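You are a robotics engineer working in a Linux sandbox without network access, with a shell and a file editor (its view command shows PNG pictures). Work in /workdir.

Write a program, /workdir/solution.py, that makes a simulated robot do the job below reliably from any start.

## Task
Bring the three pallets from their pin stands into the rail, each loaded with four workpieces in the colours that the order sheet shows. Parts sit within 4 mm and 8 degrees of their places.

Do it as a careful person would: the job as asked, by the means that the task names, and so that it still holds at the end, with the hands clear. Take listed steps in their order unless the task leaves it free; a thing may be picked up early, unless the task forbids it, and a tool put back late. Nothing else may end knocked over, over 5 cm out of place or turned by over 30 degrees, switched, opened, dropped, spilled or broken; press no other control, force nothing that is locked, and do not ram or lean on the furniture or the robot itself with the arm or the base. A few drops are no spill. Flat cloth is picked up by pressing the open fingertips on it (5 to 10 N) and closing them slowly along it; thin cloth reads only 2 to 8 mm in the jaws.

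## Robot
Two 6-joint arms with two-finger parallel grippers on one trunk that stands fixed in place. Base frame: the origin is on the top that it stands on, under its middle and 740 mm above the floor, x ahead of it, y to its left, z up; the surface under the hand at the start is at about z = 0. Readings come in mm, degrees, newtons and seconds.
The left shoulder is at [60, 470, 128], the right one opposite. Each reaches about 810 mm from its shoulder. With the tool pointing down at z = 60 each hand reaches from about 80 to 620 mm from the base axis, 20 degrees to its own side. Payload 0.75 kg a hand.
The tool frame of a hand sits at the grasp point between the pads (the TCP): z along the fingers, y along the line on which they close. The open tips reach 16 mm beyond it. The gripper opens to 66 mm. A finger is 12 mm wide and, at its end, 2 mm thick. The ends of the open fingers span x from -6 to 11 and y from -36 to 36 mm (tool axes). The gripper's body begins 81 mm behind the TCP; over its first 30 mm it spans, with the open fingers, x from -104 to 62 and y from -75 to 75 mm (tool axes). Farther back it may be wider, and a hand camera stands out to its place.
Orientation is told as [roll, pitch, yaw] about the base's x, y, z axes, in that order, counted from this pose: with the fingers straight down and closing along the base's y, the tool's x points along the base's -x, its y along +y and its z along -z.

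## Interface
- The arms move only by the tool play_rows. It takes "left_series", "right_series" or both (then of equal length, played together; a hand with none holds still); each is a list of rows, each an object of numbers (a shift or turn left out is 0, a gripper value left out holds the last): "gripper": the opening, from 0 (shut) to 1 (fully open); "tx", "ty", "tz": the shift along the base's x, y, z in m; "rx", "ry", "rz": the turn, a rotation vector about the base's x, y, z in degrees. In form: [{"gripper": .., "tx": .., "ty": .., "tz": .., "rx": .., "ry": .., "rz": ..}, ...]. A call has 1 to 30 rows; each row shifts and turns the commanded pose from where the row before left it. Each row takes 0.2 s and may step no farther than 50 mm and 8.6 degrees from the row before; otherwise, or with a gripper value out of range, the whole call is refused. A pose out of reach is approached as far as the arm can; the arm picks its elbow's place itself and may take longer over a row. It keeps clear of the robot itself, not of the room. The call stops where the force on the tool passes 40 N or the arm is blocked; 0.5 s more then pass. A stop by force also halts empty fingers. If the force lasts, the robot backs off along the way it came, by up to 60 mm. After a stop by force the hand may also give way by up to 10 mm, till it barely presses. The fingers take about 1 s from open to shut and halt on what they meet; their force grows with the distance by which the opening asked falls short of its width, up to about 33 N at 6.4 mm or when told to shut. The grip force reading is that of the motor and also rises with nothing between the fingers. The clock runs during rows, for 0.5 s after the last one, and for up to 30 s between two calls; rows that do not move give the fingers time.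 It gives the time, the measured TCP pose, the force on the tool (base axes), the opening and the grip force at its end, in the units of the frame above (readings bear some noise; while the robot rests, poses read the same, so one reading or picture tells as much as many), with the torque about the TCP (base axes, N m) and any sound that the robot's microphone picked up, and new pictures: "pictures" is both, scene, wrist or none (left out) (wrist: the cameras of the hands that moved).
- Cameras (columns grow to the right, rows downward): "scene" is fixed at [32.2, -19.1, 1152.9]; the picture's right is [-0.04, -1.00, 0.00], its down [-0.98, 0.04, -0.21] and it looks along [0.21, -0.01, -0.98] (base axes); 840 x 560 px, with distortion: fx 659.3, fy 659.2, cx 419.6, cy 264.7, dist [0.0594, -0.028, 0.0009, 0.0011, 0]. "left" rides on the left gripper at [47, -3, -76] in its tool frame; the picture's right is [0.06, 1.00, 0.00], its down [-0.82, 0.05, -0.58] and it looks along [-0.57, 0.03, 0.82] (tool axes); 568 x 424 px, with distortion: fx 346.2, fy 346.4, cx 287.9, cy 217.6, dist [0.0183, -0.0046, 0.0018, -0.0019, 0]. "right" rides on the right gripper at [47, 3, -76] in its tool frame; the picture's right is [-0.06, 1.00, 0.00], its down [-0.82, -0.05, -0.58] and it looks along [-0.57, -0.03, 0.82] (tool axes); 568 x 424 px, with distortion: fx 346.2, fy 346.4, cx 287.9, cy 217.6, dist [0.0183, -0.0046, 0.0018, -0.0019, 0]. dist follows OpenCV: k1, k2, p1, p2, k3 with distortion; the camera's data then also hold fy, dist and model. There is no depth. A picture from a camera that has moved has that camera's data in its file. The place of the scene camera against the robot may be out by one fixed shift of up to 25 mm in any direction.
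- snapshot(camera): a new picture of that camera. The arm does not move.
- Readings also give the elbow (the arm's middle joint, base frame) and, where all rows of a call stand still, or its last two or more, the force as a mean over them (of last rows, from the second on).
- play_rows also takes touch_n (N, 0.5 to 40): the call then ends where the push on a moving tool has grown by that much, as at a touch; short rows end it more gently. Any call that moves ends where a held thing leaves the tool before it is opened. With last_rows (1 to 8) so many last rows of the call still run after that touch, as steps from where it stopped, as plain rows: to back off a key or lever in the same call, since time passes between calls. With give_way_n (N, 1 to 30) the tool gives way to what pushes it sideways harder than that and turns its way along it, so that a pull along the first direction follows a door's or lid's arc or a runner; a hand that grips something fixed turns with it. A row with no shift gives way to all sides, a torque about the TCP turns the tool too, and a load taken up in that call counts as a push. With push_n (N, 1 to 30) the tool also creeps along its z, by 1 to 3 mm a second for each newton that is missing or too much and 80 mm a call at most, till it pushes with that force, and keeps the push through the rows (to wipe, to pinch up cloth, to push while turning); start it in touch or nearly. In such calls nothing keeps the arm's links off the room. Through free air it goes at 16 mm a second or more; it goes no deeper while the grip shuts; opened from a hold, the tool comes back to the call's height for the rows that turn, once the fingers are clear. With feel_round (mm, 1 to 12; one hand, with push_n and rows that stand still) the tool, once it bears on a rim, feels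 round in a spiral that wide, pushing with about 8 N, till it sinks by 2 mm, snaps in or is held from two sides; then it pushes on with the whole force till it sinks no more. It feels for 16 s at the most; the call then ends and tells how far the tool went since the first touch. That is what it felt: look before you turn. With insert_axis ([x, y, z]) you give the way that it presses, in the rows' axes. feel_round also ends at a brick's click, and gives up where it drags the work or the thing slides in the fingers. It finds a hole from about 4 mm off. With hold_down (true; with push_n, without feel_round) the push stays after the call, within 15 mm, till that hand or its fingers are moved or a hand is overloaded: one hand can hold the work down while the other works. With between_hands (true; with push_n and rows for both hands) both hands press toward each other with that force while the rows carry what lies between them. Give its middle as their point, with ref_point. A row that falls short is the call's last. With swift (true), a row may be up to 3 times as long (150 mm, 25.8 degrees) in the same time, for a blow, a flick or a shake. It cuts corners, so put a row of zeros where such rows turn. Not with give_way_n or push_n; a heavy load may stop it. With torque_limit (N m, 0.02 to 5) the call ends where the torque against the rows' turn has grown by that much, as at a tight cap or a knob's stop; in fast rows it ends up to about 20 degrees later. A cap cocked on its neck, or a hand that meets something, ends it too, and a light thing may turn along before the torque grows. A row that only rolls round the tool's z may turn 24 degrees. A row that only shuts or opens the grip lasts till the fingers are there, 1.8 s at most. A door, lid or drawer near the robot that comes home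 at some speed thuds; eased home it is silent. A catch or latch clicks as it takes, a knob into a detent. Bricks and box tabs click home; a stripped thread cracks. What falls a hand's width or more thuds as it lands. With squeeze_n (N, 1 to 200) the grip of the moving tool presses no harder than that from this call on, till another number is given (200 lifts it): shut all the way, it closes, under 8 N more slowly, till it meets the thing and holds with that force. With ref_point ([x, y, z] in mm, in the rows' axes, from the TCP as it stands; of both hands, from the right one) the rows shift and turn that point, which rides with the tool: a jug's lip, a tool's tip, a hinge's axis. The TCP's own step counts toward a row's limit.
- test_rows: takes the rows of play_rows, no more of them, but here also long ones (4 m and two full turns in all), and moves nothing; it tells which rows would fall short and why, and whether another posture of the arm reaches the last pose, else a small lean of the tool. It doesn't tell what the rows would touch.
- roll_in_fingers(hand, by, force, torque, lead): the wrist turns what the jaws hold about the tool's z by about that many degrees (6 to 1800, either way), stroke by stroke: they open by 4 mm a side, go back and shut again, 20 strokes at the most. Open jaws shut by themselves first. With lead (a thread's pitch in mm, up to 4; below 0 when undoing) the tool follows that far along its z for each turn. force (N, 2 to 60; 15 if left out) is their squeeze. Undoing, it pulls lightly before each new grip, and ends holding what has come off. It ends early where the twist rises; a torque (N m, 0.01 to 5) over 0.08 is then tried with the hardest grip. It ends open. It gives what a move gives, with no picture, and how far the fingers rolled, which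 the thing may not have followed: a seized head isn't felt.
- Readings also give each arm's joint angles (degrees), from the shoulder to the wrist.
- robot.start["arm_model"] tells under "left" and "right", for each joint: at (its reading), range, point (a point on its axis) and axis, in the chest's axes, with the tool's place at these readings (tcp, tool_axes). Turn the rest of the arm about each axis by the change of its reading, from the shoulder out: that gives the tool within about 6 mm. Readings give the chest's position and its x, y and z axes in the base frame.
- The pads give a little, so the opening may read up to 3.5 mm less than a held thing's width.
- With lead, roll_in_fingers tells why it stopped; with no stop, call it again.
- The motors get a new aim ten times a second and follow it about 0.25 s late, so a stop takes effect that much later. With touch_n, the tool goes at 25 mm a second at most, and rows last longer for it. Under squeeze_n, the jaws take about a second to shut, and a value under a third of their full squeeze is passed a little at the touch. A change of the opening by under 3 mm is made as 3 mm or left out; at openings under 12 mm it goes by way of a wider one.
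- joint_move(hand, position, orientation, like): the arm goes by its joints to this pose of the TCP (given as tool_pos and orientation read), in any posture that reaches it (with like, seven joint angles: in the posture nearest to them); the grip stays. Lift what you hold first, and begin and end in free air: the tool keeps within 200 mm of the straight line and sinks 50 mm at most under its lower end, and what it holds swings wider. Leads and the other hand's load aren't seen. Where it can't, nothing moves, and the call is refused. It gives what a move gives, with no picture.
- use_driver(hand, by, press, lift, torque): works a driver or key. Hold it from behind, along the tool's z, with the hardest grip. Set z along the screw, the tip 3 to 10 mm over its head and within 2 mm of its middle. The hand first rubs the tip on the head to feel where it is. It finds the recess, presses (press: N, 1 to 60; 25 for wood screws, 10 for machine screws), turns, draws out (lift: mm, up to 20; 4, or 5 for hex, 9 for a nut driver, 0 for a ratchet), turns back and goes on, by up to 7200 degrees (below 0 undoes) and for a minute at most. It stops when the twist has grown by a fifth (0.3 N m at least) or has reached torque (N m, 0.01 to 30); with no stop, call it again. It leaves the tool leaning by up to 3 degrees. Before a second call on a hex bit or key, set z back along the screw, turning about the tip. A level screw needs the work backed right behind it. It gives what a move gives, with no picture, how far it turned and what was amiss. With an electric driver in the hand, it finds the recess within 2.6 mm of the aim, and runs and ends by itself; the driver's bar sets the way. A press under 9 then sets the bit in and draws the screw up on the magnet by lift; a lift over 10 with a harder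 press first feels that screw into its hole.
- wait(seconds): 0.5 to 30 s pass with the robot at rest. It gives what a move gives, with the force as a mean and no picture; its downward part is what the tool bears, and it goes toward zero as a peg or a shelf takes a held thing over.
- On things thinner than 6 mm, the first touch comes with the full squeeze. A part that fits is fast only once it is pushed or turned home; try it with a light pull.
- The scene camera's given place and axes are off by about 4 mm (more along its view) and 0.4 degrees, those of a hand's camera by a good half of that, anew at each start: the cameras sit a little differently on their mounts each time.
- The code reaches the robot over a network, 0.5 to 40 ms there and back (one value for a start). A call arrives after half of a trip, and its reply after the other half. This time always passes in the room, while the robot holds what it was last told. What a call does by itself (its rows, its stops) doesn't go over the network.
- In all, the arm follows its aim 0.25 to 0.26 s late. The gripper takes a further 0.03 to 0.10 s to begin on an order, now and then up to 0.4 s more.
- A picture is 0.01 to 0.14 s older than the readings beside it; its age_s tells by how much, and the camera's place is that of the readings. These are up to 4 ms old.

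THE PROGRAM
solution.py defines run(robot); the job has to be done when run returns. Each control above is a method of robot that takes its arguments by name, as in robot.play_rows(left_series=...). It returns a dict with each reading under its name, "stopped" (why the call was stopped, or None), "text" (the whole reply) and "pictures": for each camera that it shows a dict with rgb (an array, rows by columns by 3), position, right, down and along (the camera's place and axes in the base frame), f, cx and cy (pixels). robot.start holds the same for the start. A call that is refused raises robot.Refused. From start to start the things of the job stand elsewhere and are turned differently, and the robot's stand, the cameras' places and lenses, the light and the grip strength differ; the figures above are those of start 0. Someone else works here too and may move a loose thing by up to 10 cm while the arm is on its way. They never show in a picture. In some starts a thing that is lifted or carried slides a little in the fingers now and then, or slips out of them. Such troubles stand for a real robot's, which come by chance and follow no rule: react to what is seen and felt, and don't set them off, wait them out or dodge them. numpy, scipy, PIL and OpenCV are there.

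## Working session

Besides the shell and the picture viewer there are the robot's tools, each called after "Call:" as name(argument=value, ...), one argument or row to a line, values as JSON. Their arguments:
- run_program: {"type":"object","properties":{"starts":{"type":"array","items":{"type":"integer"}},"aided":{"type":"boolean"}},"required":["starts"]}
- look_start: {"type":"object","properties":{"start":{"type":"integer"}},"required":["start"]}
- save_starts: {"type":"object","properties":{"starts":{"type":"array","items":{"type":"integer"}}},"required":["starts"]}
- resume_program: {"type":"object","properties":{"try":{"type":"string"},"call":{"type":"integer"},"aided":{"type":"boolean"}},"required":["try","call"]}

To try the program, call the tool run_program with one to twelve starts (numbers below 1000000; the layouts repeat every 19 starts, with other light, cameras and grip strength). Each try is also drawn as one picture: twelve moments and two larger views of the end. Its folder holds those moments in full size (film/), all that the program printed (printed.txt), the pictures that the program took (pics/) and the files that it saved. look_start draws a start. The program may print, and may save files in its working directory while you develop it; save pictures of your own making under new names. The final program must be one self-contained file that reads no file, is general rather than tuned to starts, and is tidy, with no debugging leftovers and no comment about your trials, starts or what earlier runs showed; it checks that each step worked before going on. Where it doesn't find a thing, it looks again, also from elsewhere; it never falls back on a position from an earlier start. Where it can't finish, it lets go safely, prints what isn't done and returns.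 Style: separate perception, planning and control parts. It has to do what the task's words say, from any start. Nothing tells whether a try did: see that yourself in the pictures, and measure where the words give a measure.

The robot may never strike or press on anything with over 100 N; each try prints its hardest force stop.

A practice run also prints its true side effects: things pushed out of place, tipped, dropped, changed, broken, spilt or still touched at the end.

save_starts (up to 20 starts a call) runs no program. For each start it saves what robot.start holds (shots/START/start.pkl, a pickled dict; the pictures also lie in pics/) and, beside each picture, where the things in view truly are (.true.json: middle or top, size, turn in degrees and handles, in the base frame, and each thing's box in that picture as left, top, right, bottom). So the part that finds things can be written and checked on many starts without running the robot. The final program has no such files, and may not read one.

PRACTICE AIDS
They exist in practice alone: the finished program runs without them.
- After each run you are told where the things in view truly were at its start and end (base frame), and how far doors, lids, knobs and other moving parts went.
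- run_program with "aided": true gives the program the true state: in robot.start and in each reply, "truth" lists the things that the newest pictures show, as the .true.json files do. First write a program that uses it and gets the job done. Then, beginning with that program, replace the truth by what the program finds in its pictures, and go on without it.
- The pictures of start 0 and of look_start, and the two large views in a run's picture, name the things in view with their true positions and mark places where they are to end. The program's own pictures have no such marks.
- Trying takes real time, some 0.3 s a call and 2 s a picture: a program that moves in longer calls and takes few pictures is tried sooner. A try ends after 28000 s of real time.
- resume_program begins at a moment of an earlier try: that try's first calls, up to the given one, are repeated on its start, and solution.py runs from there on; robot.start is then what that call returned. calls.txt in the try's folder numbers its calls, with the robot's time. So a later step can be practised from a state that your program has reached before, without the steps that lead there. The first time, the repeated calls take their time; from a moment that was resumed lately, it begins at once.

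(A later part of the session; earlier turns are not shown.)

```bash
cd /workdir; cat src/d_things.py src/e_survey.py src/f_stray.py
```

```text
# =============================================================================
# Perception: workpieces, pallets and the order sheet
# =============================================================================

@dataclass(eq=False)
class Thing:
    kind: str           # "pallet", or a workpiece's colour
    pose: Pose
    sure: bool = True   # whether it is known which end is its top

    def __str__(self):
        return self.kind if self.is_pallet else self.kind + " piece"

    @property
    def is_pallet(self):
        return self.kind == "pallet"

    @property
    def is_toppled(self):
        return not self.is_pallet and self.pose.tilt > 5

    def among(self, things):
        """Whether one of these is of the same sort and in much the same place."""
        return any(thing.is_pallet == self.is_pallet and apart(thing.pose.p, self.pose.p) < 28 for thing in things)


def piece_outline(pose, eye):
    eye, half = pose.inverse() @ eye, PIECE_HEIGHT / 2
    parts = [flanks(eye, PIECE_RADIUS, 2 - half, half - 2, 6)]
    for end in (1, -1):
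        shoulder = circle(Z * end * (half - 0.9), PIECE_RADIUS - 0.1, 60, play=0.3)
        near = shoulder.facing(eye)
        if end * eye[2] > half + 5:
            bevel = circle(Z * end * (half - 0.4), PIECE_RADIUS - 0.6, 60, play=0.9)
            parts += [shoulder[~near], bevel[near]]
        else:
            parts.append(shoulder[near][::2])
    return joined(parts).at(pose)


def sunk_piece_outline(pose, eye):
    """What a pocket leaves in sight of a piece."""
    outline = piece_outline(pose, eye)
    return outline[(outline.points - pose.p)[:, 2] > POCKET_RIM - POCKET_FLOOR - PIECE_HEIGHT / 2 + 1]


def pallet_outline(pose, eye, pieces=()):
    """The edges of a pallet that its handle and the given pieces leave in sight."""
    local = pose.inverse() @ eye
    parts = []
    for corner in CORNERS:
        middle = np.r_[np.multiply(corner, POCKET_OFFSET), 0]
        hole = circle(middle + Z * POCKET_FLOOR, HOLE_RADIUS, 20)
        through = hole.points + (local - hole.points) * (POCKET_RIM - POCKET_FLOOR) / (local[2] - POCKET_FLOOR)
        bend = circle(middle + Z * POCKET_RIM, PALLET_HALF - POCKET_OFFSET - 0.2, 40)
        parts += [circle(middle + Z * POCKET_RIM, POCKET_RADIUS, 40),
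                  hole[norm((through - middle)[:, :2]) < POCKET_RADIUS - 2],
                  bend[np.all((bend.points - middle)[:, :2] * corner > 1, -1)]]
    for outward in (X, Y, -X, -Y):
        along = np.cross(Z, outward) * POCKET_OFFSET
        edge = outward * PALLET_HALF + Z * POCKET_RIM
        parts += [line(edge - along, edge + along, 12),
                  circle(outward * SCREW_OFFSET + Z * (POCKET_RIM + 0.2), 1.3, 12, 1)]
    plate = joined(parts).at(pose)
    plate = plate[~behind(plate.points, eye, pose @ Pose(Z * 38), HANDLE_RADIUS + 1, 38)]
    handle = joined([circle(Z * (HANDLE_TOP - 0.2), HANDLE_RADIUS - 0.3, 28),
                     flanks(local, HANDLE_RADIUS, HANDLE_TOP - 18, HANDLE_TOP - 2, 5)]).at(pose)
    outline = joined([plate, handle])
    for piece in pieces:
        outline = outline[~behind(outline.points, eye, piece, PIECE_RADIUS + 1.2, PIECE_HEIGHT + 2)]
    return outline


def end_colour(view, pose):
    """Median colour of the end of a piece that faces the camera."""
    end = np.sign((view.pose.p - pose.p) @ pose.axis) * PIECE_HEIGHT / 2
    return np.median(view.colours(pose @ np.concatenate([circle(Z * end, r, 16).points for r in (5, 10, 14)])), 0)


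def shade_of(view, pose):
    """Brightness of a piece's end against the bare bench round it."""
    plan, seen = view.plan(pose.p[0] + span(180, 6), pose.p[1] + span(180, 6), 0)
    return end_colour(view, pose).mean() / np.percentile(plan[seen], 85)


def colour_of(view, pose):
    return "red" if is_red(end_colour(view, pose)) else "black" if shade_of(view, pose) < 0.38 else "silver"


PLAIN_GROOVE = 0.02


def groove_contrast(view, pose):
    """How far a fine line round a piece, where its groove should be, stands out from the flank on both sides."""
    toward = unit((pose.inverse() @ view.pose.p) * [1, 1, 0])
    arc = np.array([turn(Z * by) @ toward * PIECE_RADIUS for by in span(40, 2)])
    points = pose @ (arc + np.outer(GROOVE_HEIGHT + span(3, 0.25), Z)[:, None])
    bands = np.log(view.colours(points) + 10)
    below, middle, above = bands[:-12], bands[6:-6], bands[12:]
    lines = middle - np.clip(middle, np.minimum(below, above), np.maximum(below, above))
    return np.median(norm(lines) * view.sees(points[6:-6]), 1).max()


def is_red(rgb):
    return rgb[..., 0] > 1.5 * np.maximum(rgb[..., 1], rgb[..., 2]) + 10


def is_blue(rgb):
    return (rgb[..., 2] > 1.5 * rgb[..., 0] + 12) & (rgb[..., 2] > 1.15 * rgb[..., 1])


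def standing_pieces(view, middle, reach, count):
    """Fits of upright pieces within reach (along x and y) of a point, the best first."""
    step = 1.5
    shifts = grid(span(reach[0], step), span(reach[1], step), [0])
    top = np.r_[middle[:2], TRAY_FLOOR + PIECE_HEIGHT - 1]
    scores = view.match(circle(top, PIECE_RADIUS - 0.5, 28), shifts, step)
    starts = [Pose(top + shifts[i] - Z * PIECE_HEIGHT / 2) for i in peaks(scores, shifts, 8, count) if scores[i] > 0.2]
    fits = [view.fit(piece_outline, start, [5, 5, 3, 1, 1, 0.01], (3, 2, 2)) for start in starts]
    return distinct([fit for fit in fits if fit.seen > 0.6], 30)


def locate_piece(view, expected, sunk):
    """Pose of the piece that is about where it is expected, or None."""
    shape = sunk_piece_outline if sunk else piece_outline
    shifts = grid(span(14, 1), span(14, 1), [0])
    start = expected.shifted(shifts[view.match(shape(expected, view.pose.p)[::2], shifts, 1).argmax()])
    fit = view.fit(shape, start, [4, 4, 2] + [3 if expected.slant > 5 else 0.3] * 3)
    return fit.pose if fit.support > 0.58 and fit.seen > 0.6 else None


def distinct(found, spacing):
    """The best supported of things that would stand in one another."""
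    kept = []
    for one in sorted(found, key=lambda one: -one.support):
        if all(apart(one.pose.p, other.pose.p) > spacing for other in kept):
            kept.append(one)
    return kept


def handle_blueness(view, pose):
    points = pose @ circle(Z * HANDLE_TOP, HANDLE_RADIUS / 2, 12).points
    return np.mean(is_blue(view.colours(points)))


def level_pallets(view, middle, reach, count):
    """Fits of level pallets, on a stand or on the bench, within reach of a point."""
    fits = []
    shifts = grid(span(reach[0], 2), span(reach[1], 2), [0])
    for height in (STAND_HEIGHT, 2.0):
        feet = np.r_[middle[:2], height] + shifts
        feet = feet[is_blue(view.colours(feet + Z * HANDLE_TOP))]
        handle = view.match(circle(feet.mean(0) + Z * HANDLE_TOP, HANDLE_RADIUS, 16), feet - feet.mean(0), 1.5) \
            if len(feet) else np.zeros(1)
        for i in peaks(handle, feet, 8, 2 * count):
            fits.append(settle_pallet(view, Pose(feet[i]), 4, np.arange(-45, 45, 5), [4, 4, 3, 1, 1, 5]))
    return distinct([fit for fit in fits if fit.seen > 0.3 and handle_blueness(view, fit.pose) > 0.7], 60)[:count]


def settle_pallet(view, guess, reach, yaws, slack, pieces=()):
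    """Fit of a pallet that lies within reach of a guess and is turned from it by about one of the yaws."""
    def shape(pose, eye):
        return pallet_outline(pose, eye, pieces)

    step = 1.0 if view.scale(guess.p) > 1.2 else 2.0
    shifts = grid(span(reach, step), span(reach, step), [0]) @ guess.R.T
    tries = []
    for yaw in yaws:
        pose = guess @ upright([0, 0, 0], yaw)
        outline = shape(pose, view.pose.p)
        outline = outline[view.sees(outline.points) & (outline.sense == 0)][::2]
        if len(outline) > 15:
            scores = view.match(outline, shifts, step)
            tries.append((scores.max(), pose.shifted(shifts[scores.argmax()])))
    if not tries:
        return Fit(guess, 0.0, 0.0)
    return view.fit(shape, max(tries, key=lambda one: one[0])[1], slack, (4, 3, 2, 1.5, 1.5))


def locate_pallet(view, expected, pieces):
    """Pose of the pallet that is about where it is expected, or None."""
    fit = settle_pallet(view, expected, 12, span(8, 4), [4, 4, 3, 2, 2, 5], pieces)
    return squared(fit.pose) if fit.support > 0.5 and fit.seen > 0.4 else None


def held_thing(view, shape, expected):
    """Fit of what the fingers hold, all in the tool frame; it may have slid or, less likely, swung about the pads."""
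    def merit(fit):
        on_edges = fit.support * fit.seen * len(shape(fit.pose, view.pose.p))
        return on_edges * (1 - 0.007 * angle(fit.pose.axis, expected.axis))

    shifts = grid(span(12, 1), [0], 5 + span(12, 1))
    tries = {}
    for swing in span(40, 4):
        pose = Pose(PAD, turn(Y * swing)) @ expected.shifted(-PAD)
        outline = shape(pose, view.pose.p)
        scores = view.match(outline[outline.sense == 0][::3], shifts, 0.7) - 0.004 * norm(shifts) - 0.003 * abs(swing)
        tries[swing] = scores.max(), pose.shifted(shifts[scores.argmax()])
    starts = [expected, tries.pop(0)[1]] + [pose for _, pose in sorted(tries.values(), key=lambda one: -one[0])[:4]]
    return max((view.fit(shape, start, [3, 1, 3, 1, 3, 3], (5, 3, 2, 1.5, 1.5)) for start in starts), key=merit)


SHEET_SLOPE, SHEET_WIDTH, SHEET_LENGTH = 59.5, 420.0, 297.0
DIAGRAM_MIDDLE, DIAGRAM_PITCH, DISC_OFFSET, DISC_RADIUS = 145.0, 132.0, 30.6, 24.0


def disc_middle(bay, corner):
    """Where the sheet shows a pocket, from the middle of its lower edge: x up the sheet, y to the left."""
    return np.array([DIAGRAM_MIDDLE + corner[0] * DISC_OFFSET, (1 - bay) * DIAGRAM_PITCH + corner[1] * DISC_OFFSET, 0])


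def sheet_outline(pose, eye):
    discs = [circle(disc_middle(bay, corner), DISC_RADIUS, 12) for bay in BAYS for corner in CORNERS]
    return joined(discs + [circle(disc_middle(bay, (0, 0)), 8.3, 8) for bay in BAYS]).at(pose)


def find_sheet(view):
    """Pose of the order sheet, or None; its three blue dots lead to it."""
    dots = np.array([disc_middle(bay, (0, 0)) for bay in BAYS])
    shifts = grid(span(200, 3), span(300, 3), [0])
    tries = []
    for yaw in span(24, 2):
        pose = Pose([500, 0, 4], turn(Z * yaw) @ turn(-Y * SHEET_SLOPE))
        likely = shifts[is_blue(view.colours(pose @ dots + shifts[:, None])).sum(1) >= 2]
        if len(likely):
            scores = view.match(sheet_outline(pose, None), likely, 3)
            tries.append((scores.max(), pose.shifted(likely[scores.argmax()])))
    fits = [view.fit(sheet_outline, pose, [10, 10, 4, 1, 3, 4]) for _, pose in sorted(tries, key=lambda t: -t[0])[:4]]
    best = max(fits, key=lambda fit: fit.support * fit.seen, default=None)
    return best.pose if best and best.support > 0.55 and best.seen > 0.3 else None


def read_order(view, sheet):
    """The colours of those discs on the sheet that can be told, by (bay, corner)."""
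    order = {}
    for bay in BAYS:
        bare = sheet @ (disc_middle(bay, (0, 0)) + grid([-52, -12, 12, 52], [0], [0]))
        white = np.median(view.colours(bare).mean(-1))
        for corner in CORNERS:
            points = sheet @ (disc_middle(bay, corner) + grid([-16, -12, 12, 16], span(8, 4), [0]))
            colours = view.colours(points[view.sees(points)])
            rim = sheet @ circle(disc_middle(bay, corner), DISC_RADIUS + 3.5, 24).points
            if len(colours) < 8 or np.mean(view.colours(rim).mean(-1) > 0.7 * white) < 0.5:
                continue
            shade = colours.mean(-1) / white
            votes = {"red": is_red(colours), "black": ~is_red(colours) & (shade < 0.5),
                     "silver": ~is_red(colours) & (shade > 0.62)}
            order.update({(bay, corner): name for name, vote in votes.items() if vote.mean() > 0.8})
    return order


def hidden_by_sheet(view, sheet, point):
    eye, point = sheet.inverse() @ np.array([view.pose.p, point])
    crossing = eye + (point - eye) * eye[2] / (eye[2] - point[2])
    return point[2] < 0 and 0 < crossing[0] < SHEET_LENGTH and abs(crossing[1]) < SHEET_WIDTH / 2


# =============================================================================
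# Perception: the whole bench, from the scene camera
# =============================================================================

BENCH_MIDDLE, BENCH_REACH = np.array([340.0, 0.0, 0.0]), (330, 640)


def align_scene(view):
    """The scene camera's pose over the bench and the x of one of its slots, or None."""
    found = fit_slots(view, 0, np.diag([100, 1, 15, 0.5, 0.5, 0.5]) ** 2)
    return found and (view.pose.moved(found[0] * [0, 1, 1, 1, 1, 1]), -found[0][0])


def pocket_content(view, pallet, corner):
    """Colour of what stands in a pocket, or None; an empty one is a little darker than the plate."""
    colour = end_colour(view, seat(pallet, corner))
    shade = colour.mean() / np.median(view.colours(pallet @ (circle(Z * POCKET_RIM, 40, 4).points)).mean(-1))
    return "red" if is_red(colour) else "black" if shade < 0.42 else "silver" if shade > 0.88 else None


def find_pallets(view, sheet):
    return [Thing("pallet", squared(fit.pose)) for fit in level_pallets(view, BENCH_MIDDLE, BENCH_REACH, 8)
            if fit.support > 0.5 and not hidden_by_sheet(view, sheet, fit.pose @ (Z * HANDLE_TOP))]


def find_pieces(view, sheet, rail, pallets):
    """The upright pieces: in the pockets of pallets that are in the rail, and clear of any pallet."""
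    in_rail = [pallet for pallet in pallets if any(norm(pallet.pose.p - bay_pose(rail, bay).p) < 12 for bay in BAYS)]
    pieces = [Thing(colour, seat(pallet.pose, corner)) for pallet in in_rail for corner in CORNERS
              if (colour := pocket_content(view, pallet.pose, corner))]
    return pieces + [Thing(colour_of(view, fit.pose), fit.pose)
                     for fit in standing_pieces(view, BENCH_MIDDLE, BENCH_REACH, 70)
                     if fit.support > 0.6 and not hidden_by_sheet(view, sheet, fit.pose.p + Z * PIECE_HEIGHT / 2)
                     and all(apart(fit.pose.p, pallet.pose.p) > PALLET_HALF + 15 for pallet in pallets)]


def bare_bench(view):
    """Points on the bench, and how far each is from anything that does not look like bench."""
    step = 5
    xs, ys = BENCH_MIDDLE[0] + span(BENCH_REACH[0], step), span(BENCH_REACH[1], step)
    points = grid(xs, ys, [0]).reshape(len(xs), len(ys), 3)
    colours = ndimage.grey_closing(view.colours(points), (5, 1, 1))
    usual = np.percentile(colours.reshape(-1, 3), 65, axis=0)
    ratio = (colours + 5) / (usual + 5)
    bare = view.sees(points) & (ratio.min(-1) > 0.55) & (ratio.max(-1) < 1.3 * ratio.min(-1))
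    return points.reshape(-1, 3), step * ndimage.distance_transform_edt(np.pad(bare, 1))[1:-1, 1:-1].ravel()


# =============================================================================
# Perception: things that have fallen, from several pictures of one spot
# =============================================================================

SEARCH_REACH = 95.0


def across_slots(outline, eye):
    """The part of an outline that cannot be mistaken for the bench's slots."""
    rays = outline.points - eye
    return outline[np.abs(np.sum(unit(np.cross(rays, outline.directions)) * unit(np.cross(rays, Y)), -1)) < 0.96]


def piece_guesses(views, spot, red):
    """Rough poses at which a red piece, or one that is not red, might lie about a spot."""
    step = 3.0
    middles = np.r_[spot[:2], 0] + grid(span(SEARCH_REACH, step), span(SEARCH_REACH, step), np.arange(15, 55, 5))
    alike = sum(view.sees(middles) & (is_red(view.colours(middles)) == red) for view in views)
    middles = middles[(alike > 1) & (alike == sum(view.sees(middles) for view in views))]
    if not len(middles):
        return []
    tries = []
    for R in leanings(90, 18):
        pose = Pose(middles.mean(0), R)
        scores = [view.match(across_slots(piece_outline(pose, view.pose.p), view.pose.p)[::3], middles - pose.p, step)
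                  for view in views]
        scores = np.sort(scores, axis=0)[-2:].sum(0)
        tries += [(scores[i], Pose(middles[i], R)) for i in peaks(scores, middles, 25, 8)]
    scores, poses = np.array([score for score, _ in tries]), [pose for _, pose in tries]
    return [poses[i] for i in peaks(scores, np.array([[*pose.p, *30 * pose.axis] for pose in poses]), 14, 80)]


def pallet_guesses(views, spot):
    """Rough poses at which a pallet might lie about a spot; the top of its handle leads to them."""
    reach = SEARCH_REACH + 20
    tops = np.r_[spot[:2], 0] + grid(span(reach, 2), span(reach, 2), np.arange(44, 130, 3))
    tops = tops[sum(view.sees(tops) & is_blue(view.colours(tops)) for view in views) > 1]
    if not len(tops):
        return []
    scores = sum(view.match(circle(tops.mean(0), HANDLE_RADIUS, 16), tops - tops.mean(0), 2) for view in views)
    shifts, poses = grid(span(3, 3), span(3, 3), span(6, 3)), []
    for top in tops[peaks(scores, tops, 40, 4)]:
        view = max(views, key=lambda view: view.sees(circle(top - Z * 40, PALLET_HALF, 20).points).sum())
        tries = []
        for R in (lean @ turn(Z * yaw) for lean in leanings(40, 10) for yaw in range(0, 90, 10)):
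            pose = Pose(top - R[:, 2] * HANDLE_TOP, R)
            outline = pallet_outline(pose, view.pose.p)
            matches = view.match(outline[outline.sense == 0][::4], shifts, 3)
            tries.append((matches.max(), pose.shifted(shifts[matches.argmax()])))
        poses += [pose for _, pose in sorted(tries, key=lambda one: -one[0])[:8]]
    return poses


def agreed_fit(views, shape, guess):
    """Fit to all the pictures, as well supported as it is in the second best of them."""
    pose = fit_shape(views, shape, guess, [8, 8, 8, 12, 12, 12], (8, 6, 4, 3, 3)).pose
    supports = []
    for view in views:
        fit = view.fit(shape, pose, [1, 1, 1, 0.3, 0.3, 0.3], (2, 2))
        sure = view.fit(lambda pose, eye: across_slots(shape(pose, eye), eye), fit.pose, [0.1] * 6, (2,))
        supports.append(min(fit.support, sure.support) if fit.seen > 0.6 else 0)
    return Fit(pose, sorted(supports)[-2], 1.0)


def find_stray(views, kind, spot, known):
    """A thing of this kind about a spot, however it lies, that is none of the known ones; or None."""
    pallet = kind == "pallet"
    shape, guesses = (pallet_outline, pallet_guesses(views, spot)) if pallet else \
        (piece_outline, piece_guesses(views, spot, kind == "red"))
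    fits = [agreed_fit(views, shape, guess) for guess in guesses if not Thing(kind, guess).among(known)]
    for fit in distinct(fits, 15):
        if pallet:
            thing, plausible = Thing(kind, squared(fit.pose)), fit.support > 0.45
        else:
            pose = fit.pose if fit.pose.tilt < 90 else fit.pose.flipped()
            thing = Thing(kind, pose if pose.tilt > 8 else Pose(pose.p), sure=False)
            plausible = fit.support > 0.62 and pose.p[2] - resting_height(pose) > -5
        if plausible and not thing.among(known):
            return thing
    return None
```

```bash
cd /workdir; cat src/b_view.py src/c_bench.py
```

```text
# =============================================================================
# Perception: pictures, and outlines matched to them
# =============================================================================

class Outline:
    """Points on a thing's edges, each with the edge's direction, sense and play.

    A sense of +1 or -1 tells which side is brighter; 0 leaves that open.
    The play is how far to either side the edge may show, as on a bevel.
    """

    def __init__(self, points, directions, sense=0, play=0.0):
        self.points = points
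        self.directions = np.broadcast_to(directions, points.shape)
        self.sense = np.broadcast_to(sense, len(points))
        self.play = np.broadcast_to(play, len(points))

    def __len__(self):
        return len(self.points)

    def __getitem__(self, chosen):
        return Outline(self.points[chosen], self.directions[chosen], self.sense[chosen], self.play[chosen])

    def at(self, pose):
        return Outline(pose @ self.points, self.directions @ pose.R.T, self.sense, self.play)

    def facing(self, eye):
        """For level, counter-clockwise edges: which have their outside turned to the eye."""
        return np.sum((eye - self.points) * np.cross(self.directions, Z), -1) > 0


def joined(parts):
    return Outline(*(np.concatenate([getattr(part, name) for part in parts])
                     for name in ("points", "directions", "sense", "play")))


def line(start, end, count, sense=0):
    along = np.subtract(end, start, dtype=float)
    return Outline(start + np.outer((np.arange(count) + 0.5) / count, along), unit(along), sense)


def circle(centre, radius, count, sense=0, play=0.0):
    a = np.arange(count) * 2 * np.pi / count
    outward = np.c_[np.cos(a), np.sin(a), 0 * a]
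    return Outline(centre + radius * outward, np.cross(Z, outward), sense, play)


def flanks(eye, radius, low, high, count):
    """The two lines where a cylinder about the z axis ends in the picture."""
    toward = unit(eye * [1, 1, 0])
    cos = min(radius / max(norm(eye[:2]), 1e-6), 1.0)
    feet = [radius * (cos * toward + side * np.sqrt(1 - cos ** 2) * np.cross(Z, toward)) for side in (-1, 1)]
    return joined([line(foot + Z * low, foot + Z * high, count if cos < 0.8 else 0) for foot in feet])


def behind(points, eye, pose, radius, height):
    """Which points a cylinder hides from the eye."""
    local = pose.inverse()
    start, ray = local @ eye, local @ points - local @ eye
    ends = np.sort((np.array([[-height / 2], [height / 2]]) - start[2]) / (ray[:, 2] + 1e-9), axis=0)
    closest = -(ray[:, :2] @ start[:2]) / (np.sum(ray[:, :2] ** 2, -1) + 1e-9)
    reach = np.clip(closest, ends[0], np.minimum(ends[1], 1))
    return (ends[0] < 1) & (norm(start[:2] + reach[:, None] * ray[:, :2]) < radius)


@dataclass
class Fit:
    pose: Pose
    support: float      # share of the outline in sight that lies on an edge
    seen: float         # share of the outline that is in sight


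class View:
    """A picture without its distortion, and the pose of the camera that took it."""

    def __init__(self, picture):
        self.K = np.array([[picture["f"], 0, picture["cx"]],
                           [0, picture.get("fy", picture["f"]), picture["cy"]], [0, 0, 1.0]])
        size = picture["rgb"].shape[1::-1]
        u, v = cv2.initUndistortRectifyMap(self.K, np.array(picture.get("dist", np.zeros(5)), float),
                                           None, self.K, size, cv2.CV_32FC1)
        raw = cv2.remap(picture["rgb"].astype(np.float32), u, v, cv2.INTER_CUBIC, borderMode=cv2.BORDER_REPLICATE)
        self.rgb = np.maximum(cv2.GaussianBlur(raw, (0, 0), 0.8), 0)
        self.clear = ((u > 2) & (u < size[0] - 3) & (v > 2) & (v < size[1] - 3)).astype(np.uint8)
        self.pose = Pose(picture["position"], nearest_rotation([picture[k] for k in ("right", "down", "along")]))
        self._fields = {}

    def at(self, pose):
        view = copy.copy(self)
        view.pose = pose
        return view

    def _homogeneous(self, vectors):
        return vectors @ (self.pose.R @ self.K.T)

    def project(self, points):
        h = self._homogeneous(points - self.pose.p)
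        return h[..., :2] / np.maximum(h[..., 2:], 1e-3)

    def rays(self, pixels):
        return np.concatenate([pixels, np.ones_like(pixels[..., :1])], -1) @ np.linalg.inv(self.K).T @ self.pose.R.T

    def scale(self, point):
        """Pixels per mm at a point."""
        return self.K[0, 0] / max((point - self.pose.p) @ self.pose.axis, 20.0)

    @staticmethod
    def read(image, pixels, how=cv2.INTER_LINEAR):
        table = np.clip(pixels, -9, 9999).astype(np.float32).reshape(-1, int(np.prod(pixels.shape[1:-1])), 2)
        parts = [cv2.remap(image, table[i:i + 30000], None, how) for i in range(0, len(table), 30000)]
        return np.concatenate(parts or [image[:0, :1]]).reshape(pixels.shape[:-1] + image.shape[2:])

    def sees(self, points):
        return self.read(self.clear, self.project(points), cv2.INTER_NEAREST) > 0

    def colours(self, points):
        return self.read(self.rgb, self.project(points))

    def plan(self, xs, ys, z):
        """Brightness on a level grid, and where that is in sight."""
        points = grid(xs, ys, [z]).reshape(len(xs), len(ys), 3)
        return self.colours(points).mean(-1), self.sees(points)

    def _field(self, blur):
        """Edge direction at each pixel as a doubled angle, of length 1 where the edge is plain."""
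        if blur not in self._fields:
            image = cv2.GaussianBlur(np.sqrt(self.rgb + 8), (0, 0), blur)
            gv, gu = np.gradient(image, axis=(0, 1))
            uu, vv, uv = (np.sum(a * b, -1) for a, b in ((gu, gu), (gv, gv), (gu, gv)))
            floor = 0.09 / np.hypot(blur, 0.8)
            self._fields[blur] = np.dstack([uu - vv, 2 * uv]) / (uu + vv + np.float32(floor ** 2))[..., None]
        return self._fields[blur]

    def match(self, outline, shifts, step):
        """How well the outline meets edges under each of many shifts that lie a step apart."""
        blur = float(np.clip(round(step * self.scale(outline.points.mean(0)) * 0.9) / 2, 0.5, 4))
        field = self._field(blur) * self.clear[..., None]
        start = self._homogeneous(outline.points - self.pose.p).astype(np.float32)
        along = self._homogeneous(outline.directions).astype(np.float32)
        scores = []
        for i in range(0, len(shifts), 2000):
            h = start + self._homogeneous(shifts[i:i + 2000]).astype(np.float32)[:, None]
            pixels = h[..., :2] / np.maximum(h[..., 2:], 1e-3)
            tu, tv = (along[:, k] - pixels[..., k] * along[:, 2] for k in (0, 1))
            found = self.read(field, pixels)
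            agree = (found[..., 0] * (tv * tv - tu * tu) - found[..., 1] * 2 * tu * tv) / (tu * tu + tv * tv + 1e-9)
            seen = self.read(self.clear, pixels, cv2.INTER_NEAREST).sum(1)
            scores.append(agree.sum(1) / np.maximum(seen, 0.6 * len(outline)))
        return np.concatenate(scores)

    def edges(self, outline, reach):
        """For each point the way across the edge, how far off the edge is, and whether there is one."""
        pixels = self.project(outline.points)
        along = unit(self.project(outline.points + 0.1 * outline.directions) - pixels)
        across = np.c_[-along[:, 1], along[:, 0]]
        offsets = span(reach + 0.5, 0.25)
        band = pixels[:, None] + offsets[:, None] * across[:, None]
        profile = sum(self.read(self.rgb, band + side * along[:, None], cv2.INTER_CUBIC) for side in (-1, 0, 1)) / 3
        slope = profile[:, 4:] - profile[:, :-4]
        strength = np.where(outline.sense[:, None] == 0, norm(slope), outline.sense[:, None] * slope.sum(-1) / 3 ** 0.5)
        best = strength.argmax(1)
        found = (best > 0) & (best < strength.shape[1] - 1) & (strength.max(1) > 1.5 + 0.03 * profile.mean((1, 2)))
        return across, offsets[2 + best], found

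    def compare(self, shape, pose, reach):
        """A shape against the picture: the share of it in sight and, for each point of that, its edge."""
        whole = shape(pose, self.pose.p)
        outline = whole[self.sees(whole.points)]
        if len(outline) < 8:
            return 0.0, None
        pixels, play = self.project(outline.points), outline.play * self.scale(pose.p)
        across, offset, found = self.edges(outline, reach + play.max())
        pull = np.stack([np.sum((self.project(outline.points + 0.01 * e) - pixels) * across, -1) * 100
                         for e in (X, Y, Z)], -1)
        slopes = np.c_[pull, np.radians(np.cross(outline.points - pose.p, pull))]
        return len(outline) / len(whole), (slopes, offset, found, play)

    def fit(self, shape, pose, slack, reaches=(4, 3, 2, 2)):
        return fit_shape([self], shape, pose, slack, reaches)


def fit_shape(views, shape, pose, slack, reaches):
    """Settle a shape on the edges in these pictures, looking for them within so many pixels in turn.

    shape(pose, eye) gives the outline in the world; slack tells how far the
    shift and the turn may be expected to go.
    """
    first, stiffness = pose, np.diag(np.asarray(slack, float) ** -2)
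    for reach in reaches:
        seen, edges = zip(*(view.compare(shape, pose, reach) for view in views))
        if not any(seen):
            return Fit(first, 0.0, 0.0)
        slopes, offset, found, play = map(np.concatenate, zip(*filter(None, edges)))
        step = np.zeros(6)
        for width in np.geomspace(reach, reach / 4, 6):
            weighted = slopes.T * (found / (1 + play ** 2 + ((offset - slopes @ step) / width) ** 2))
            step = np.linalg.solve(weighted @ slopes + stiffness, weighted @ offset - stiffness @ first.step_to(pose))
        pose = pose.moved(step)
    return Fit(pose, np.mean(found & (np.abs(offset - slopes @ step) < 0.8 + play)), np.mean(seen))


def peaks(scores, places, spacing, count):
    """Indices of the best scores whose places lie apart from each other."""
    scores, chosen = scores.copy(), []
    while len(chosen) < count and scores.max() > 0:
        chosen.append(int(scores.argmax()))
        scores[norm(places - places[chosen[-1]]) < spacing] = -1
    return chosen


# =============================================================================
# Perception: the fingers, the bench and the rail
# =============================================================================

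def camera_mount(hand):
    """Where a hand's camera is meant to sit, in the tool frame."""
    side = 1 if hand == "right" else -1
    return Pose([47.0, 2.8 * side, -75.6], nearest_rotation(
        [[-0.0598 * side, 0.9982, 0], [-0.8166, -0.0489 * side, -0.5752], [-0.5741, -0.0345 * side, 0.818]]))


def finger_corners(side, gap):
    """Near and far corner of a fingertip and a point up each of its edges, in the tool frame."""
    y = side * gap / 2
    if side < 0:
        return np.array([[8.49, y, 16.91], [-1.63, y, 16.90], [-9.43, y, -30], [14.42, y - 17, -15]])
    return np.array([[8.85, y, 15.89], [-1.15, y, 16.01], [-8.91, y, -30], [14.55, y + 17, -15]])


def measure_mount(view, hand, gap):
    """The camera's true pose in the tool frame, from the open fingers in its picture."""
    parts = []
    for side in (-1, 1):
        near, far, inner, outer = finger_corners(side, gap)
        parts += [line(near, far, 12, side)[1:-1], line(far, inner, 24, side)[2:-2],
                  line(near + Y * side * 1.5, outer, 20, -side)[2:-2]]
    fingers = joined(parts)
    view = view.at(camera_mount(hand))
    shifts = grid(*[span(7, 0.7)] * 3)
    scores = view.match(fingers, shifts, 0.7)
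    fits = [view.fit(lambda pose, eye: fingers.at(pose), Pose(shifts[i]), [3, 3, 3, 0.1, 0.1, 0.1])
            for i in peaks(scores, shifts, 2, 5)]
    best = max(fits, key=lambda fit: fit.support, default=None)
    return best.pose.inverse() @ view.pose if best and best.support > 0.6 else None


def mask_fingers(view, mount, gap):
    """Take the fingers out of the part of the picture that is in sight."""
    mask = np.zeros_like(view.clear)
    for side in (-1, 1):
        near, far, inner, outer = finger_corners(side, gap)
        knuckle = near + 1.25 * (outer - near)
        corners = [near, far, far + 1.6 * (inner - far), far + 1.6 * (inner - far) + Y * side * 150,
                   knuckle + Y * side * 150, knuckle]
        cv2.fillPoly(mask, [view.at(mount).project(np.array(corners)).round().astype(np.int32)], 1)
    view.clear = view.clear * (1 - cv2.dilate(mask, np.ones((9, 9), np.uint8)))


def slot_rays(view):
    """Pairs of rays onto the two edges of dark stripes that run about along y."""
    eye = view.pose.p
    reach = min(1.6 * eye[2], 750)
    xs, ys = eye[0] + span(reach, 0.5), eye[1] + span(reach, reach / 64)
    plan, seen = (a.T for a in view.plan(xs, ys, 0))
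    plan = plan * seen
    middle = ndimage.uniform_filter1d(plan, 7, axis=1)
    darkest = ndimage.minimum_filter1d(plan, 13, axis=1)
    beside = np.minimum(np.roll(darkest, 17, 1), np.roll(darkest, -17, 1))
    dips = seen & (middle < 0.6 * beside) & (beside > 35) & (middle == ndimage.minimum_filter1d(middle, 29, axis=1))
    pairs = []
    for row, column in zip(*np.nonzero(dips[:, 20:-20])):
        column += 20
        ends = []
        for side in (-1, 1):
            profile = plan[row, column::side][:16]
            level = (middle[row, column] + profile[14]) / 2
            k = np.argmax(profile > level)
            if k > 0:
                ends.append(xs[column] + side * 0.5 * (k - (profile[k] - level) / (profile[k] - profile[k - 1])))
        if len(ends) == 2 and 3 < ends[1] - ends[0] < 10:
            pairs.append([[x, ys[row], 0] for x in ends])
    return unit(np.reshape(pairs, (-1, 2, 3)) - eye)


def fit_slots(view, phase, doubt):
    """The step that brings the camera into line with the bench's slots.

    The slots lie at x = phase + k * SLOT_PITCH; doubt is the covariance of the
    camera's pose.  Gives the step and the information gained, or None.
    """
    rays, eye = slot_rays(view), view.pose.p
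    if len(rays) < 40:
        return None
    sigma, stiffness = np.sqrt(np.diag(doubt)), np.linalg.inv(doubt)
    some = rays.mean(1)[np.linspace(0, len(rays) - 1, 150).astype(int)]
    turns = grid(*[span(min(3 * s, 9), min(160 / eye[2], 1)) for s in sigma[3:]])
    turned = np.array([turn(v) for v in turns]) @ some.T
    starts = []
    for dz in span(min(3 * sigma[2], 36), 3):
        beat = np.exp(2j * np.pi / SLOT_PITCH * (eye[0] - phase - (eye[2] + dz) * turned[:, 0] / turned[:, 2])).mean(1)
        steps = np.c_[-np.angle(beat) * SLOT_PITCH / (2 * np.pi), np.tile([0, dz], (len(beat), 1)), turns]
        scores = np.abs(beat) - 0.01 * np.sum((steps / (sigma + 1)) ** 2, -1)
        starts.append((scores.max(), steps[scores.argmax()]))

    def misses(step):
        r = rays @ turn(step[3:]).T
        x = eye[0] + step[0] - (eye[2] + step[2]) * np.mean(r[..., 0] / r[..., 2], 1)
        return wrap(x - phase, SLOT_PITCH) * r[:, 0, 2] ** 2 * view.K[0, 0] / eye[2]

    step, root = max(starts, key=lambda start: start[0])[1], np.linalg.cholesky(stiffness)
    for width in (3, 1, 0.4):
        step = least_squares(lambda s: np.r_[misses(s), 0.3 * s @ root], step, loss="cauchy", f_scale=width).x
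    good = np.abs(misses(step)) < 0.8
    if good.sum() < 40 or good.mean() < 0.55:
        return None
    slopes = np.stack([(misses(step + 1e-3 * e) - misses(step))[good] * 1e3 for e in np.eye(6)], -1)
    return step, slopes.T @ slopes / 0.6 ** 2


def divider_scores(view, xs, ys, dividers):
    """For a grid of middles, 1 mm apart in y: how dark the dividers at these offsets stand out."""
    pad = int(np.max(np.abs(dividers))) + 20
    step = xs[1] - xs[0]
    extra = round(56 / step)
    plan, seen = view.plan(xs[0] + step * np.arange(-extra, len(xs) + extra),
                           ys[0] + np.arange(-pad, len(ys) + pad), RAIL_FLOOR)
    level = ndimage.uniform_filter1d(np.log(plan + 10), 9, axis=1)
    seen = ndimage.minimum_filter1d(seen, 37, axis=1)
    dip = np.clip(np.minimum(np.roll(level, 14, 1), np.roll(level, -14, 1)) - level, -0.3, 1.0)
    bars = ndimage.uniform_filter1d(dip * seen, 2 * extra + 1, axis=0)[extra:-extra]
    return np.mean([bars[:, pad + round(d):pad + round(d) + len(ys)] for d in dividers], axis=0)


def find_rail(view, phase):
    """The rail's middle on a bench whose slots have this phase, or None."""
    xs, ys = 300 + span(250, 2), span(300, 1)
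    scores = divider_scores(view, xs, ys, BAY_PITCH * np.array([-1.5, -0.5, 0.5, 1.5]))
    i, j = np.unravel_index(scores.argmax(), scores.shape)
    x = xs[i] - wrap(xs[i] - phase - RAIL_FROM_SLOT, SLOT_PITCH)
    return np.array([x, ys[j], RAIL_FLOOR]) if scores[i, j] > 0.2 else None


def find_bay(view, near, reach):
    """The middle of a bay within reach of where it is expected, or None; exact in y and rough in x."""
    xs, ys = near[0] + span(reach, 1), near[1] + span(reach, 1)
    scores = divider_scores(view, xs, ys, (-BAY_PITCH / 2, BAY_PITCH / 2))
    i, j = np.unravel_index(scores.argmax(), scores.shape)
    if scores[i, j] < 0.33:
        return None
    crest = np.maximum(scores[i] - 0.6 * scores[i, j], 0) * (np.abs(ys - ys[j]) < 10)
    return np.array([xs[i], crest @ ys / crest.sum(), RAIL_FLOOR])
```

```bash
cd /workdir; echo ------; cat dev/tail.py; echo ------; cat dev/faults.py; echo ------; cat dev/fliptest.py; echo -----; cat dev/ev.sh; ls runs
```

```text
------


# ------------------------------ development logging (not part of the solution)
import pickle as _pickle, sys as _sys, time as _time, traceback as _tb
np.set_printoptions(precision=1, suppress=True, linewidth=200, floatmode="fixed", sign=" ")
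LOG, LOOKS, MOVES = [], [], []
import builtins as _b
_TEXT = []


def print(*a):
    _TEXT.append(" ".join(map(str, a)))
    if _sys._getframe(1).f_code.co_name in ("run", "finish", "set_aside"):
        _b.print(_TEXT[-1][:120] if "CRASH" not in _TEXT[-1] else _TEXT[-1][-600:])
    elif "mock" in _sys.argv[0] and "-v" in _sys.argv:
        _b.print(_TEXT[-1])


class _Robot:
    def __init__(self, robot):
        self._r, self.start, self.Refused = robot, robot.start, robot.Refused
        LOG.append(("start", {}, robot.start))

    def __getattr__(self, name):
        def call(**k):
            o = getattr(self._r, name)(**k)
            LOG.append((name, k, o))
            snd = [l for l in o["text"].split("\n") if "sound" in l or "heard" in l]
            snd += [l for l in o["text"].split("\n") if "out of reach" in l or "left the" in l or "slid" in l]
            if o.get("stopped") or snd:
                print(f"[{len(LOG) - 1}] STOP", o.get("stopped"), snd)
            return o
        return call


def _wrap(owner, name, after):
    get = owner.__getitem__ if isinstance(owner, dict) else lambda n: getattr(owner, n)
    old = get(name)

    def new(*a, **k):
        t = _time.process_time()
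        r = old(*a, **k)
        after(r, _sys._getframe(1).f_code.co_name, _time.process_time() - t, *a, **k)
        return r
    owner.__setitem__(name, new) if isinstance(owner, dict) else setattr(owner, name, new)


def _n():
    return f"[{len(LOG) - 1} t{next(o['t'] for _, _, o in LOG[::-1] if 't' in o):.0f}]"


def _move(r, who, dt, arm, *goals, **k):
    MOVES.append(dict(i=len(LOG) - 1, who=who, hand=arm.hand, left=r, q=arm.q, command=arm.command, way=arm.way,
                      state=arm.friction.state.copy(), goal=goals[-1].p, free=k.get("free", True)))
    print(_n(), "   mv", who, arm.hand[0], goals[-1].p, "left", r, "rot %.1f" % norm(arm.pose.step_to(goals[-1])[3:]),
          "gap", arm.gap, "" if k.get("free", True) else f"F {LOG[-1][2][arm.hand + '_wrist_force']}")


def _look(r, who, dt, arm):
    LOOKS.append(dict(i=len(LOG) - 1, who=who, hand=arm.hand, q=arm.q, gap=arm.gap, cam=(r.pose.p, r.pose.R),
                      tool=(arm.pose.p, arm.pose.R), mount=(arm.calibration.mount.p, arm.calibration.mount.R)))
    print(_n(), "  look", who, arm.hand, "cpu %.1f" % dt)


def _fit(name):
    def show(r, who, dt, *a, **k):
        print(_n(), "  ", name, who, r.pose.p, "yaw %.1f tilt %.1f sup %.2f seen %.2f" % (r.pose.yaw, r.pose.tilt, r.support, r.seen),
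              "cpu %.1f" % dt) if who not in ("level_pallets", "<lambda>", "<listcomp>", "standing_pieces") else None
    return show


def _refresh(r, who, dt, bench, view):
    LOOKS.append(dict(i=len(LOG) - 1, who="survey", hand="scene", cam=(view.pose.p, view.pose.R)))
    print(_n(), "SURVEY cpu %.1f rail" % dt, bench.rail, "sheet", bench.sheet.p, "order",
          "".join(bench.wanted.get(Place(b, c), "?")[0] for b in BAYS for c in CORNERS), "done", len(bench.done))
    for t in bench.loose():
        print("      loose", t.kind, t.pose.p, "yaw %.0f tilt %.0f" % (t.pose.yaw, t.pose.tilt),
              "" if t.kind == "pallet" else "shade %.2f" % shade_of(view, t.pose))


_wrap(Arm, "move", _move)
_wrap(Arm, "look", _look)
_wrap(Arm, "set_opening", lambda r, who, dt, arm, o: print(_n(), "   grip", o, arm.gap))
_wrap(Calibration, "learn", lambda r, who, dt, c, q, step, info: print(_n(), "   cal", who, r, step[:3], np.round(step[3:] * 10), "/10"))
_wrap(Bench, "refresh", _refresh)
_wrap(Bench, "next_move", lambda r, who, dt, *a: r and print(_n(), "MOVE", r[0].hand, r[1].kind, r[1].pose.p, "->", r[2]))
_wrap(Job, "miss", lambda r, who, dt, job, thing, place: print(_n(), "  miss %.2f" % r, thing.kind, thing.pose.p))
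_wrap(View, "fit", lambda r, who, dt, *a, **k: _fit("fit")(r, who, dt) if who == "locate_piece" else None)
_wrap(globals(), "find_bay", lambda r, who, dt, v, near, reach: print(_n(), "   bay", r, "expected", near))
_wrap(globals(), "find_stray", lambda r, who, dt, v, kind, near, known: print(_n(), "  STRAY", kind, near, len(v), "cpu %.1f" % dt, r and f"{r.pose.p} tilt {r.pose.tilt:.0f}"))
_wrap(globals(), "distinct", lambda r, who, dt, *a: who == "find_stray" and print("      cands", *[f"{f.pose.p.round()} t{f.pose.tilt:.0f} s{f.support:.2f};" for f in r[:4]]))
_wrap(globals(), "colour_of", lambda r, who, dt, v, pose: who == "examine" and print(_n(), "   colour", r, "%.2f" % shade_of(v, pose)))
_wrap(globals(), "groove_contrast", lambda r, who, dt, v, pose: print(_n(), "  GROOVE %.3f" % r, pose.p, "tilt %.0f view %.0f" % (pose.tilt, angle(v.pose.p - pose.p, pose.axis))))
_wrap(globals(), "plan_set_down", lambda r, who, dt, arm, thing, grip, *a: print(_n(), "  SETDOWN", thing, "was %.0f" % thing.pose.tilt, (r @ grip).p, "tilt %.0f tool yaw %.0f slant %.0f cpu %.1f" % ((r @ grip).tilt, r.yaw, r.slant, dt)))
_wrap(globals(), "plan_grasp", lambda r, who, dt, arm, thing, *a: thing.is_toppled and print(_n(), "  GRASP", thing, "tilt %.0f" % thing.pose.tilt, "tool yaw %.0f slant %.0f lean %.0f skew %.0f cpu %.1f" % (r.yaw, r.slant, angle(-r.axis, thing.pose.axis), 90 - angle(r.R[:, 1], thing.pose.axis), dt)))
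_wrap(Job, "lower", lambda r, who, dt, *a: r or print(_n(), "BLOCKED"))
_wrap(Arm, "keeps_off_itself", lambda r, who, dt, arm, pose: r or print(_n(), "   self-near", pose.p, "yaw %.0f tilt %.0f" % (pose.yaw, pose.tilt)))
for _name in ("held_thing", "settle_pallet"):
    _wrap(globals(), _name, _fit(_name))
_run = run


def run(robot):
    t = _time.time()
    try:
        _run(_Robot(robot))
    except Exception:
        print("CRASH", _tb.format_exc())
    finally:
        print("real", round(_time.time() - t), "cpu", round(_time.process_time()), "calls", len(LOG), "looks", len(LOOKS))
        if getattr(robot, "offline", False) is not True:
            open("dev.txt", "w").write("\n".join(_TEXT) + "\n")
            _pickle.dump(LOG, open("log.pkl", "wb"))
            _pickle.dump((LOOKS, MOVES), open("looks.pkl", "wb"))
------


# ------------------------------ development only: drop things on purpose, to practise finding them again
_hover, _FAULT = Job.hover, dict(n=Counter(), rng=None)


def _faulty_hover(job, arm, target, yaw):
    if _sys._getframe(1).f_code.co_name != "put":
        return _hover(job, arm, target, yaw)
    thing, grip = job.load
    rng = _FAULT["rng"] = _FAULT["rng"] or np.random.default_rng(int(job.robot.start["pictures"]["scene"]["rgb"].sum()))
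    _FAULT["n"][thing.is_pallet] += 1
    how = ({1: "near", 3: "way"} if thing.is_pallet else {2: "near", 4: "way", 6: "lean", 9: "near", 12: "way"}).get(_FAULT["n"][thing.is_pallet])
    if how is None:
        return _hover(job, arm, target, yaw)
    tool = lifted(job.release_for(arm, target, yaw), load_points(thing, grip))
    if how == "near":
        tool = tool.shifted(turn(Z * rng.uniform(0, 360)) @ X * rng.uniform(7, 22) - Z * rng.uniform(0, 25) * (not thing.is_pallet))
    else:
        here = lifted(arm.pose, load_points(thing, grip))
        tool = here.moved(here.step_to(tool) * rng.uniform(0.15, 0.85))
    if how == "lean":
        tool = (Pose(job.bench.free_spots(thing)[0][1], tool.R).raised(95) @ Pose([0, 0, 0], turn(-Y * 62)))
    job.travel(arm, arm.within_reach(tool))
    print(_n(), "FAULT", how, thing, arm.pose @ grip.p)
    arm.set_opening(handling(thing).opening)
    arm.set_opening(0)
    LOG.append(("note", {}, job.robot._r.snapshot(camera="scene")))
    for _t in LOG[-1][2].get("truth", []):
        if _t.get("tilt") or apart(np.array(_t["centre"]), arm.pose.p) < 45:
            print("      true", _t["name"], _t["centre"], "yaw", _t.get("yaw"), "tilt", _t.get("tilt"))
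    raise Trouble("dropped on purpose")


Job.hover = _faulty_hover
------


# ------------------------------ development only: turn pieces over on purpose
_ft, _bring, _N = Job.find_top, Job.bring, Counter()


def _true_tilt(piece):
    T = sorted([t for t in LOG[-1][2].get("truth", []) if "workpiece" in t["name"]], key=lambda t: apart(np.array(t["centre"]), piece.pose.p))
    return T[0]["tilt"] if T else -1


def _find_top(job, arm, piece):
    _ft(job, arm, piece)
    true, sunk = _true_tilt(piece), job.bench.is_sunk(piece)
    state = "lying" if piece.pose.slant > 45 else "down" if true > 90 else "up"
    print(_n(), "FAULT read", piece.kind, state, "sunk" if sunk else "", "true", true, "told %.0f" % piece.pose.tilt)
    if state != "lying" and (piece.pose.tilt > 90) != (true > 90):
        print("FAULT WRONG")
        piece.pose = piece.pose.flipped()
    _N[piece.kind, state, sunk] += 1
    if not sunk and _N[piece.kind, state, sunk] == 1 and (state != "down" or piece.kind != "silver"):
        piece.pose = piece.pose.flipped()
        print("FAULT inverted")


def _bring2(job, arm, thing, place):
    if not thing.is_pallet and not hasattr(thing, "n"):
        thing.n = 0
        thing.sure = thing.sure and _N["first"] > 7
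        _N["first"] += 1
    _bring(job, arm, thing, place)
    if not thing.is_pallet and place in job.bench.done and not thing.n and _N["sunk"] < 9:
        _N["sunk"] += 1
        thing.n, thing.sure = 1, False
        del job.bench.done[place]


Job.find_top, Job.bring = _find_top, _bring2
-----
#!/bin/bash
# ev.sh RUN [from] [to]: the events of a run
grep -E "FAULT|GROOVE|SETDOWN|GRASP|true |STRAY|cands|Taking|Putting|BLOCKED|STOP|self-near|Not done|CRASH|MOVE.*None" /workdir/runs/$1/dev.txt | sed 's/  */ /g; s/Taking a fresh look/T/; s/workpiece//' | cut -c1-${4:-170} | uniq | sed -n "${2:-1},${3:-999}p"
002_start17
003_start0
004_start0
005_start1
005_start5
006_start0
006_start14
006_start6
007_start0
007_start14
007_start6
008_start0
009_start1
009_start13
009_start17
009_start2
009_start4
009_start7
009_start8
010_start0
010_start13
010_start4
011_start19
011_start30
```

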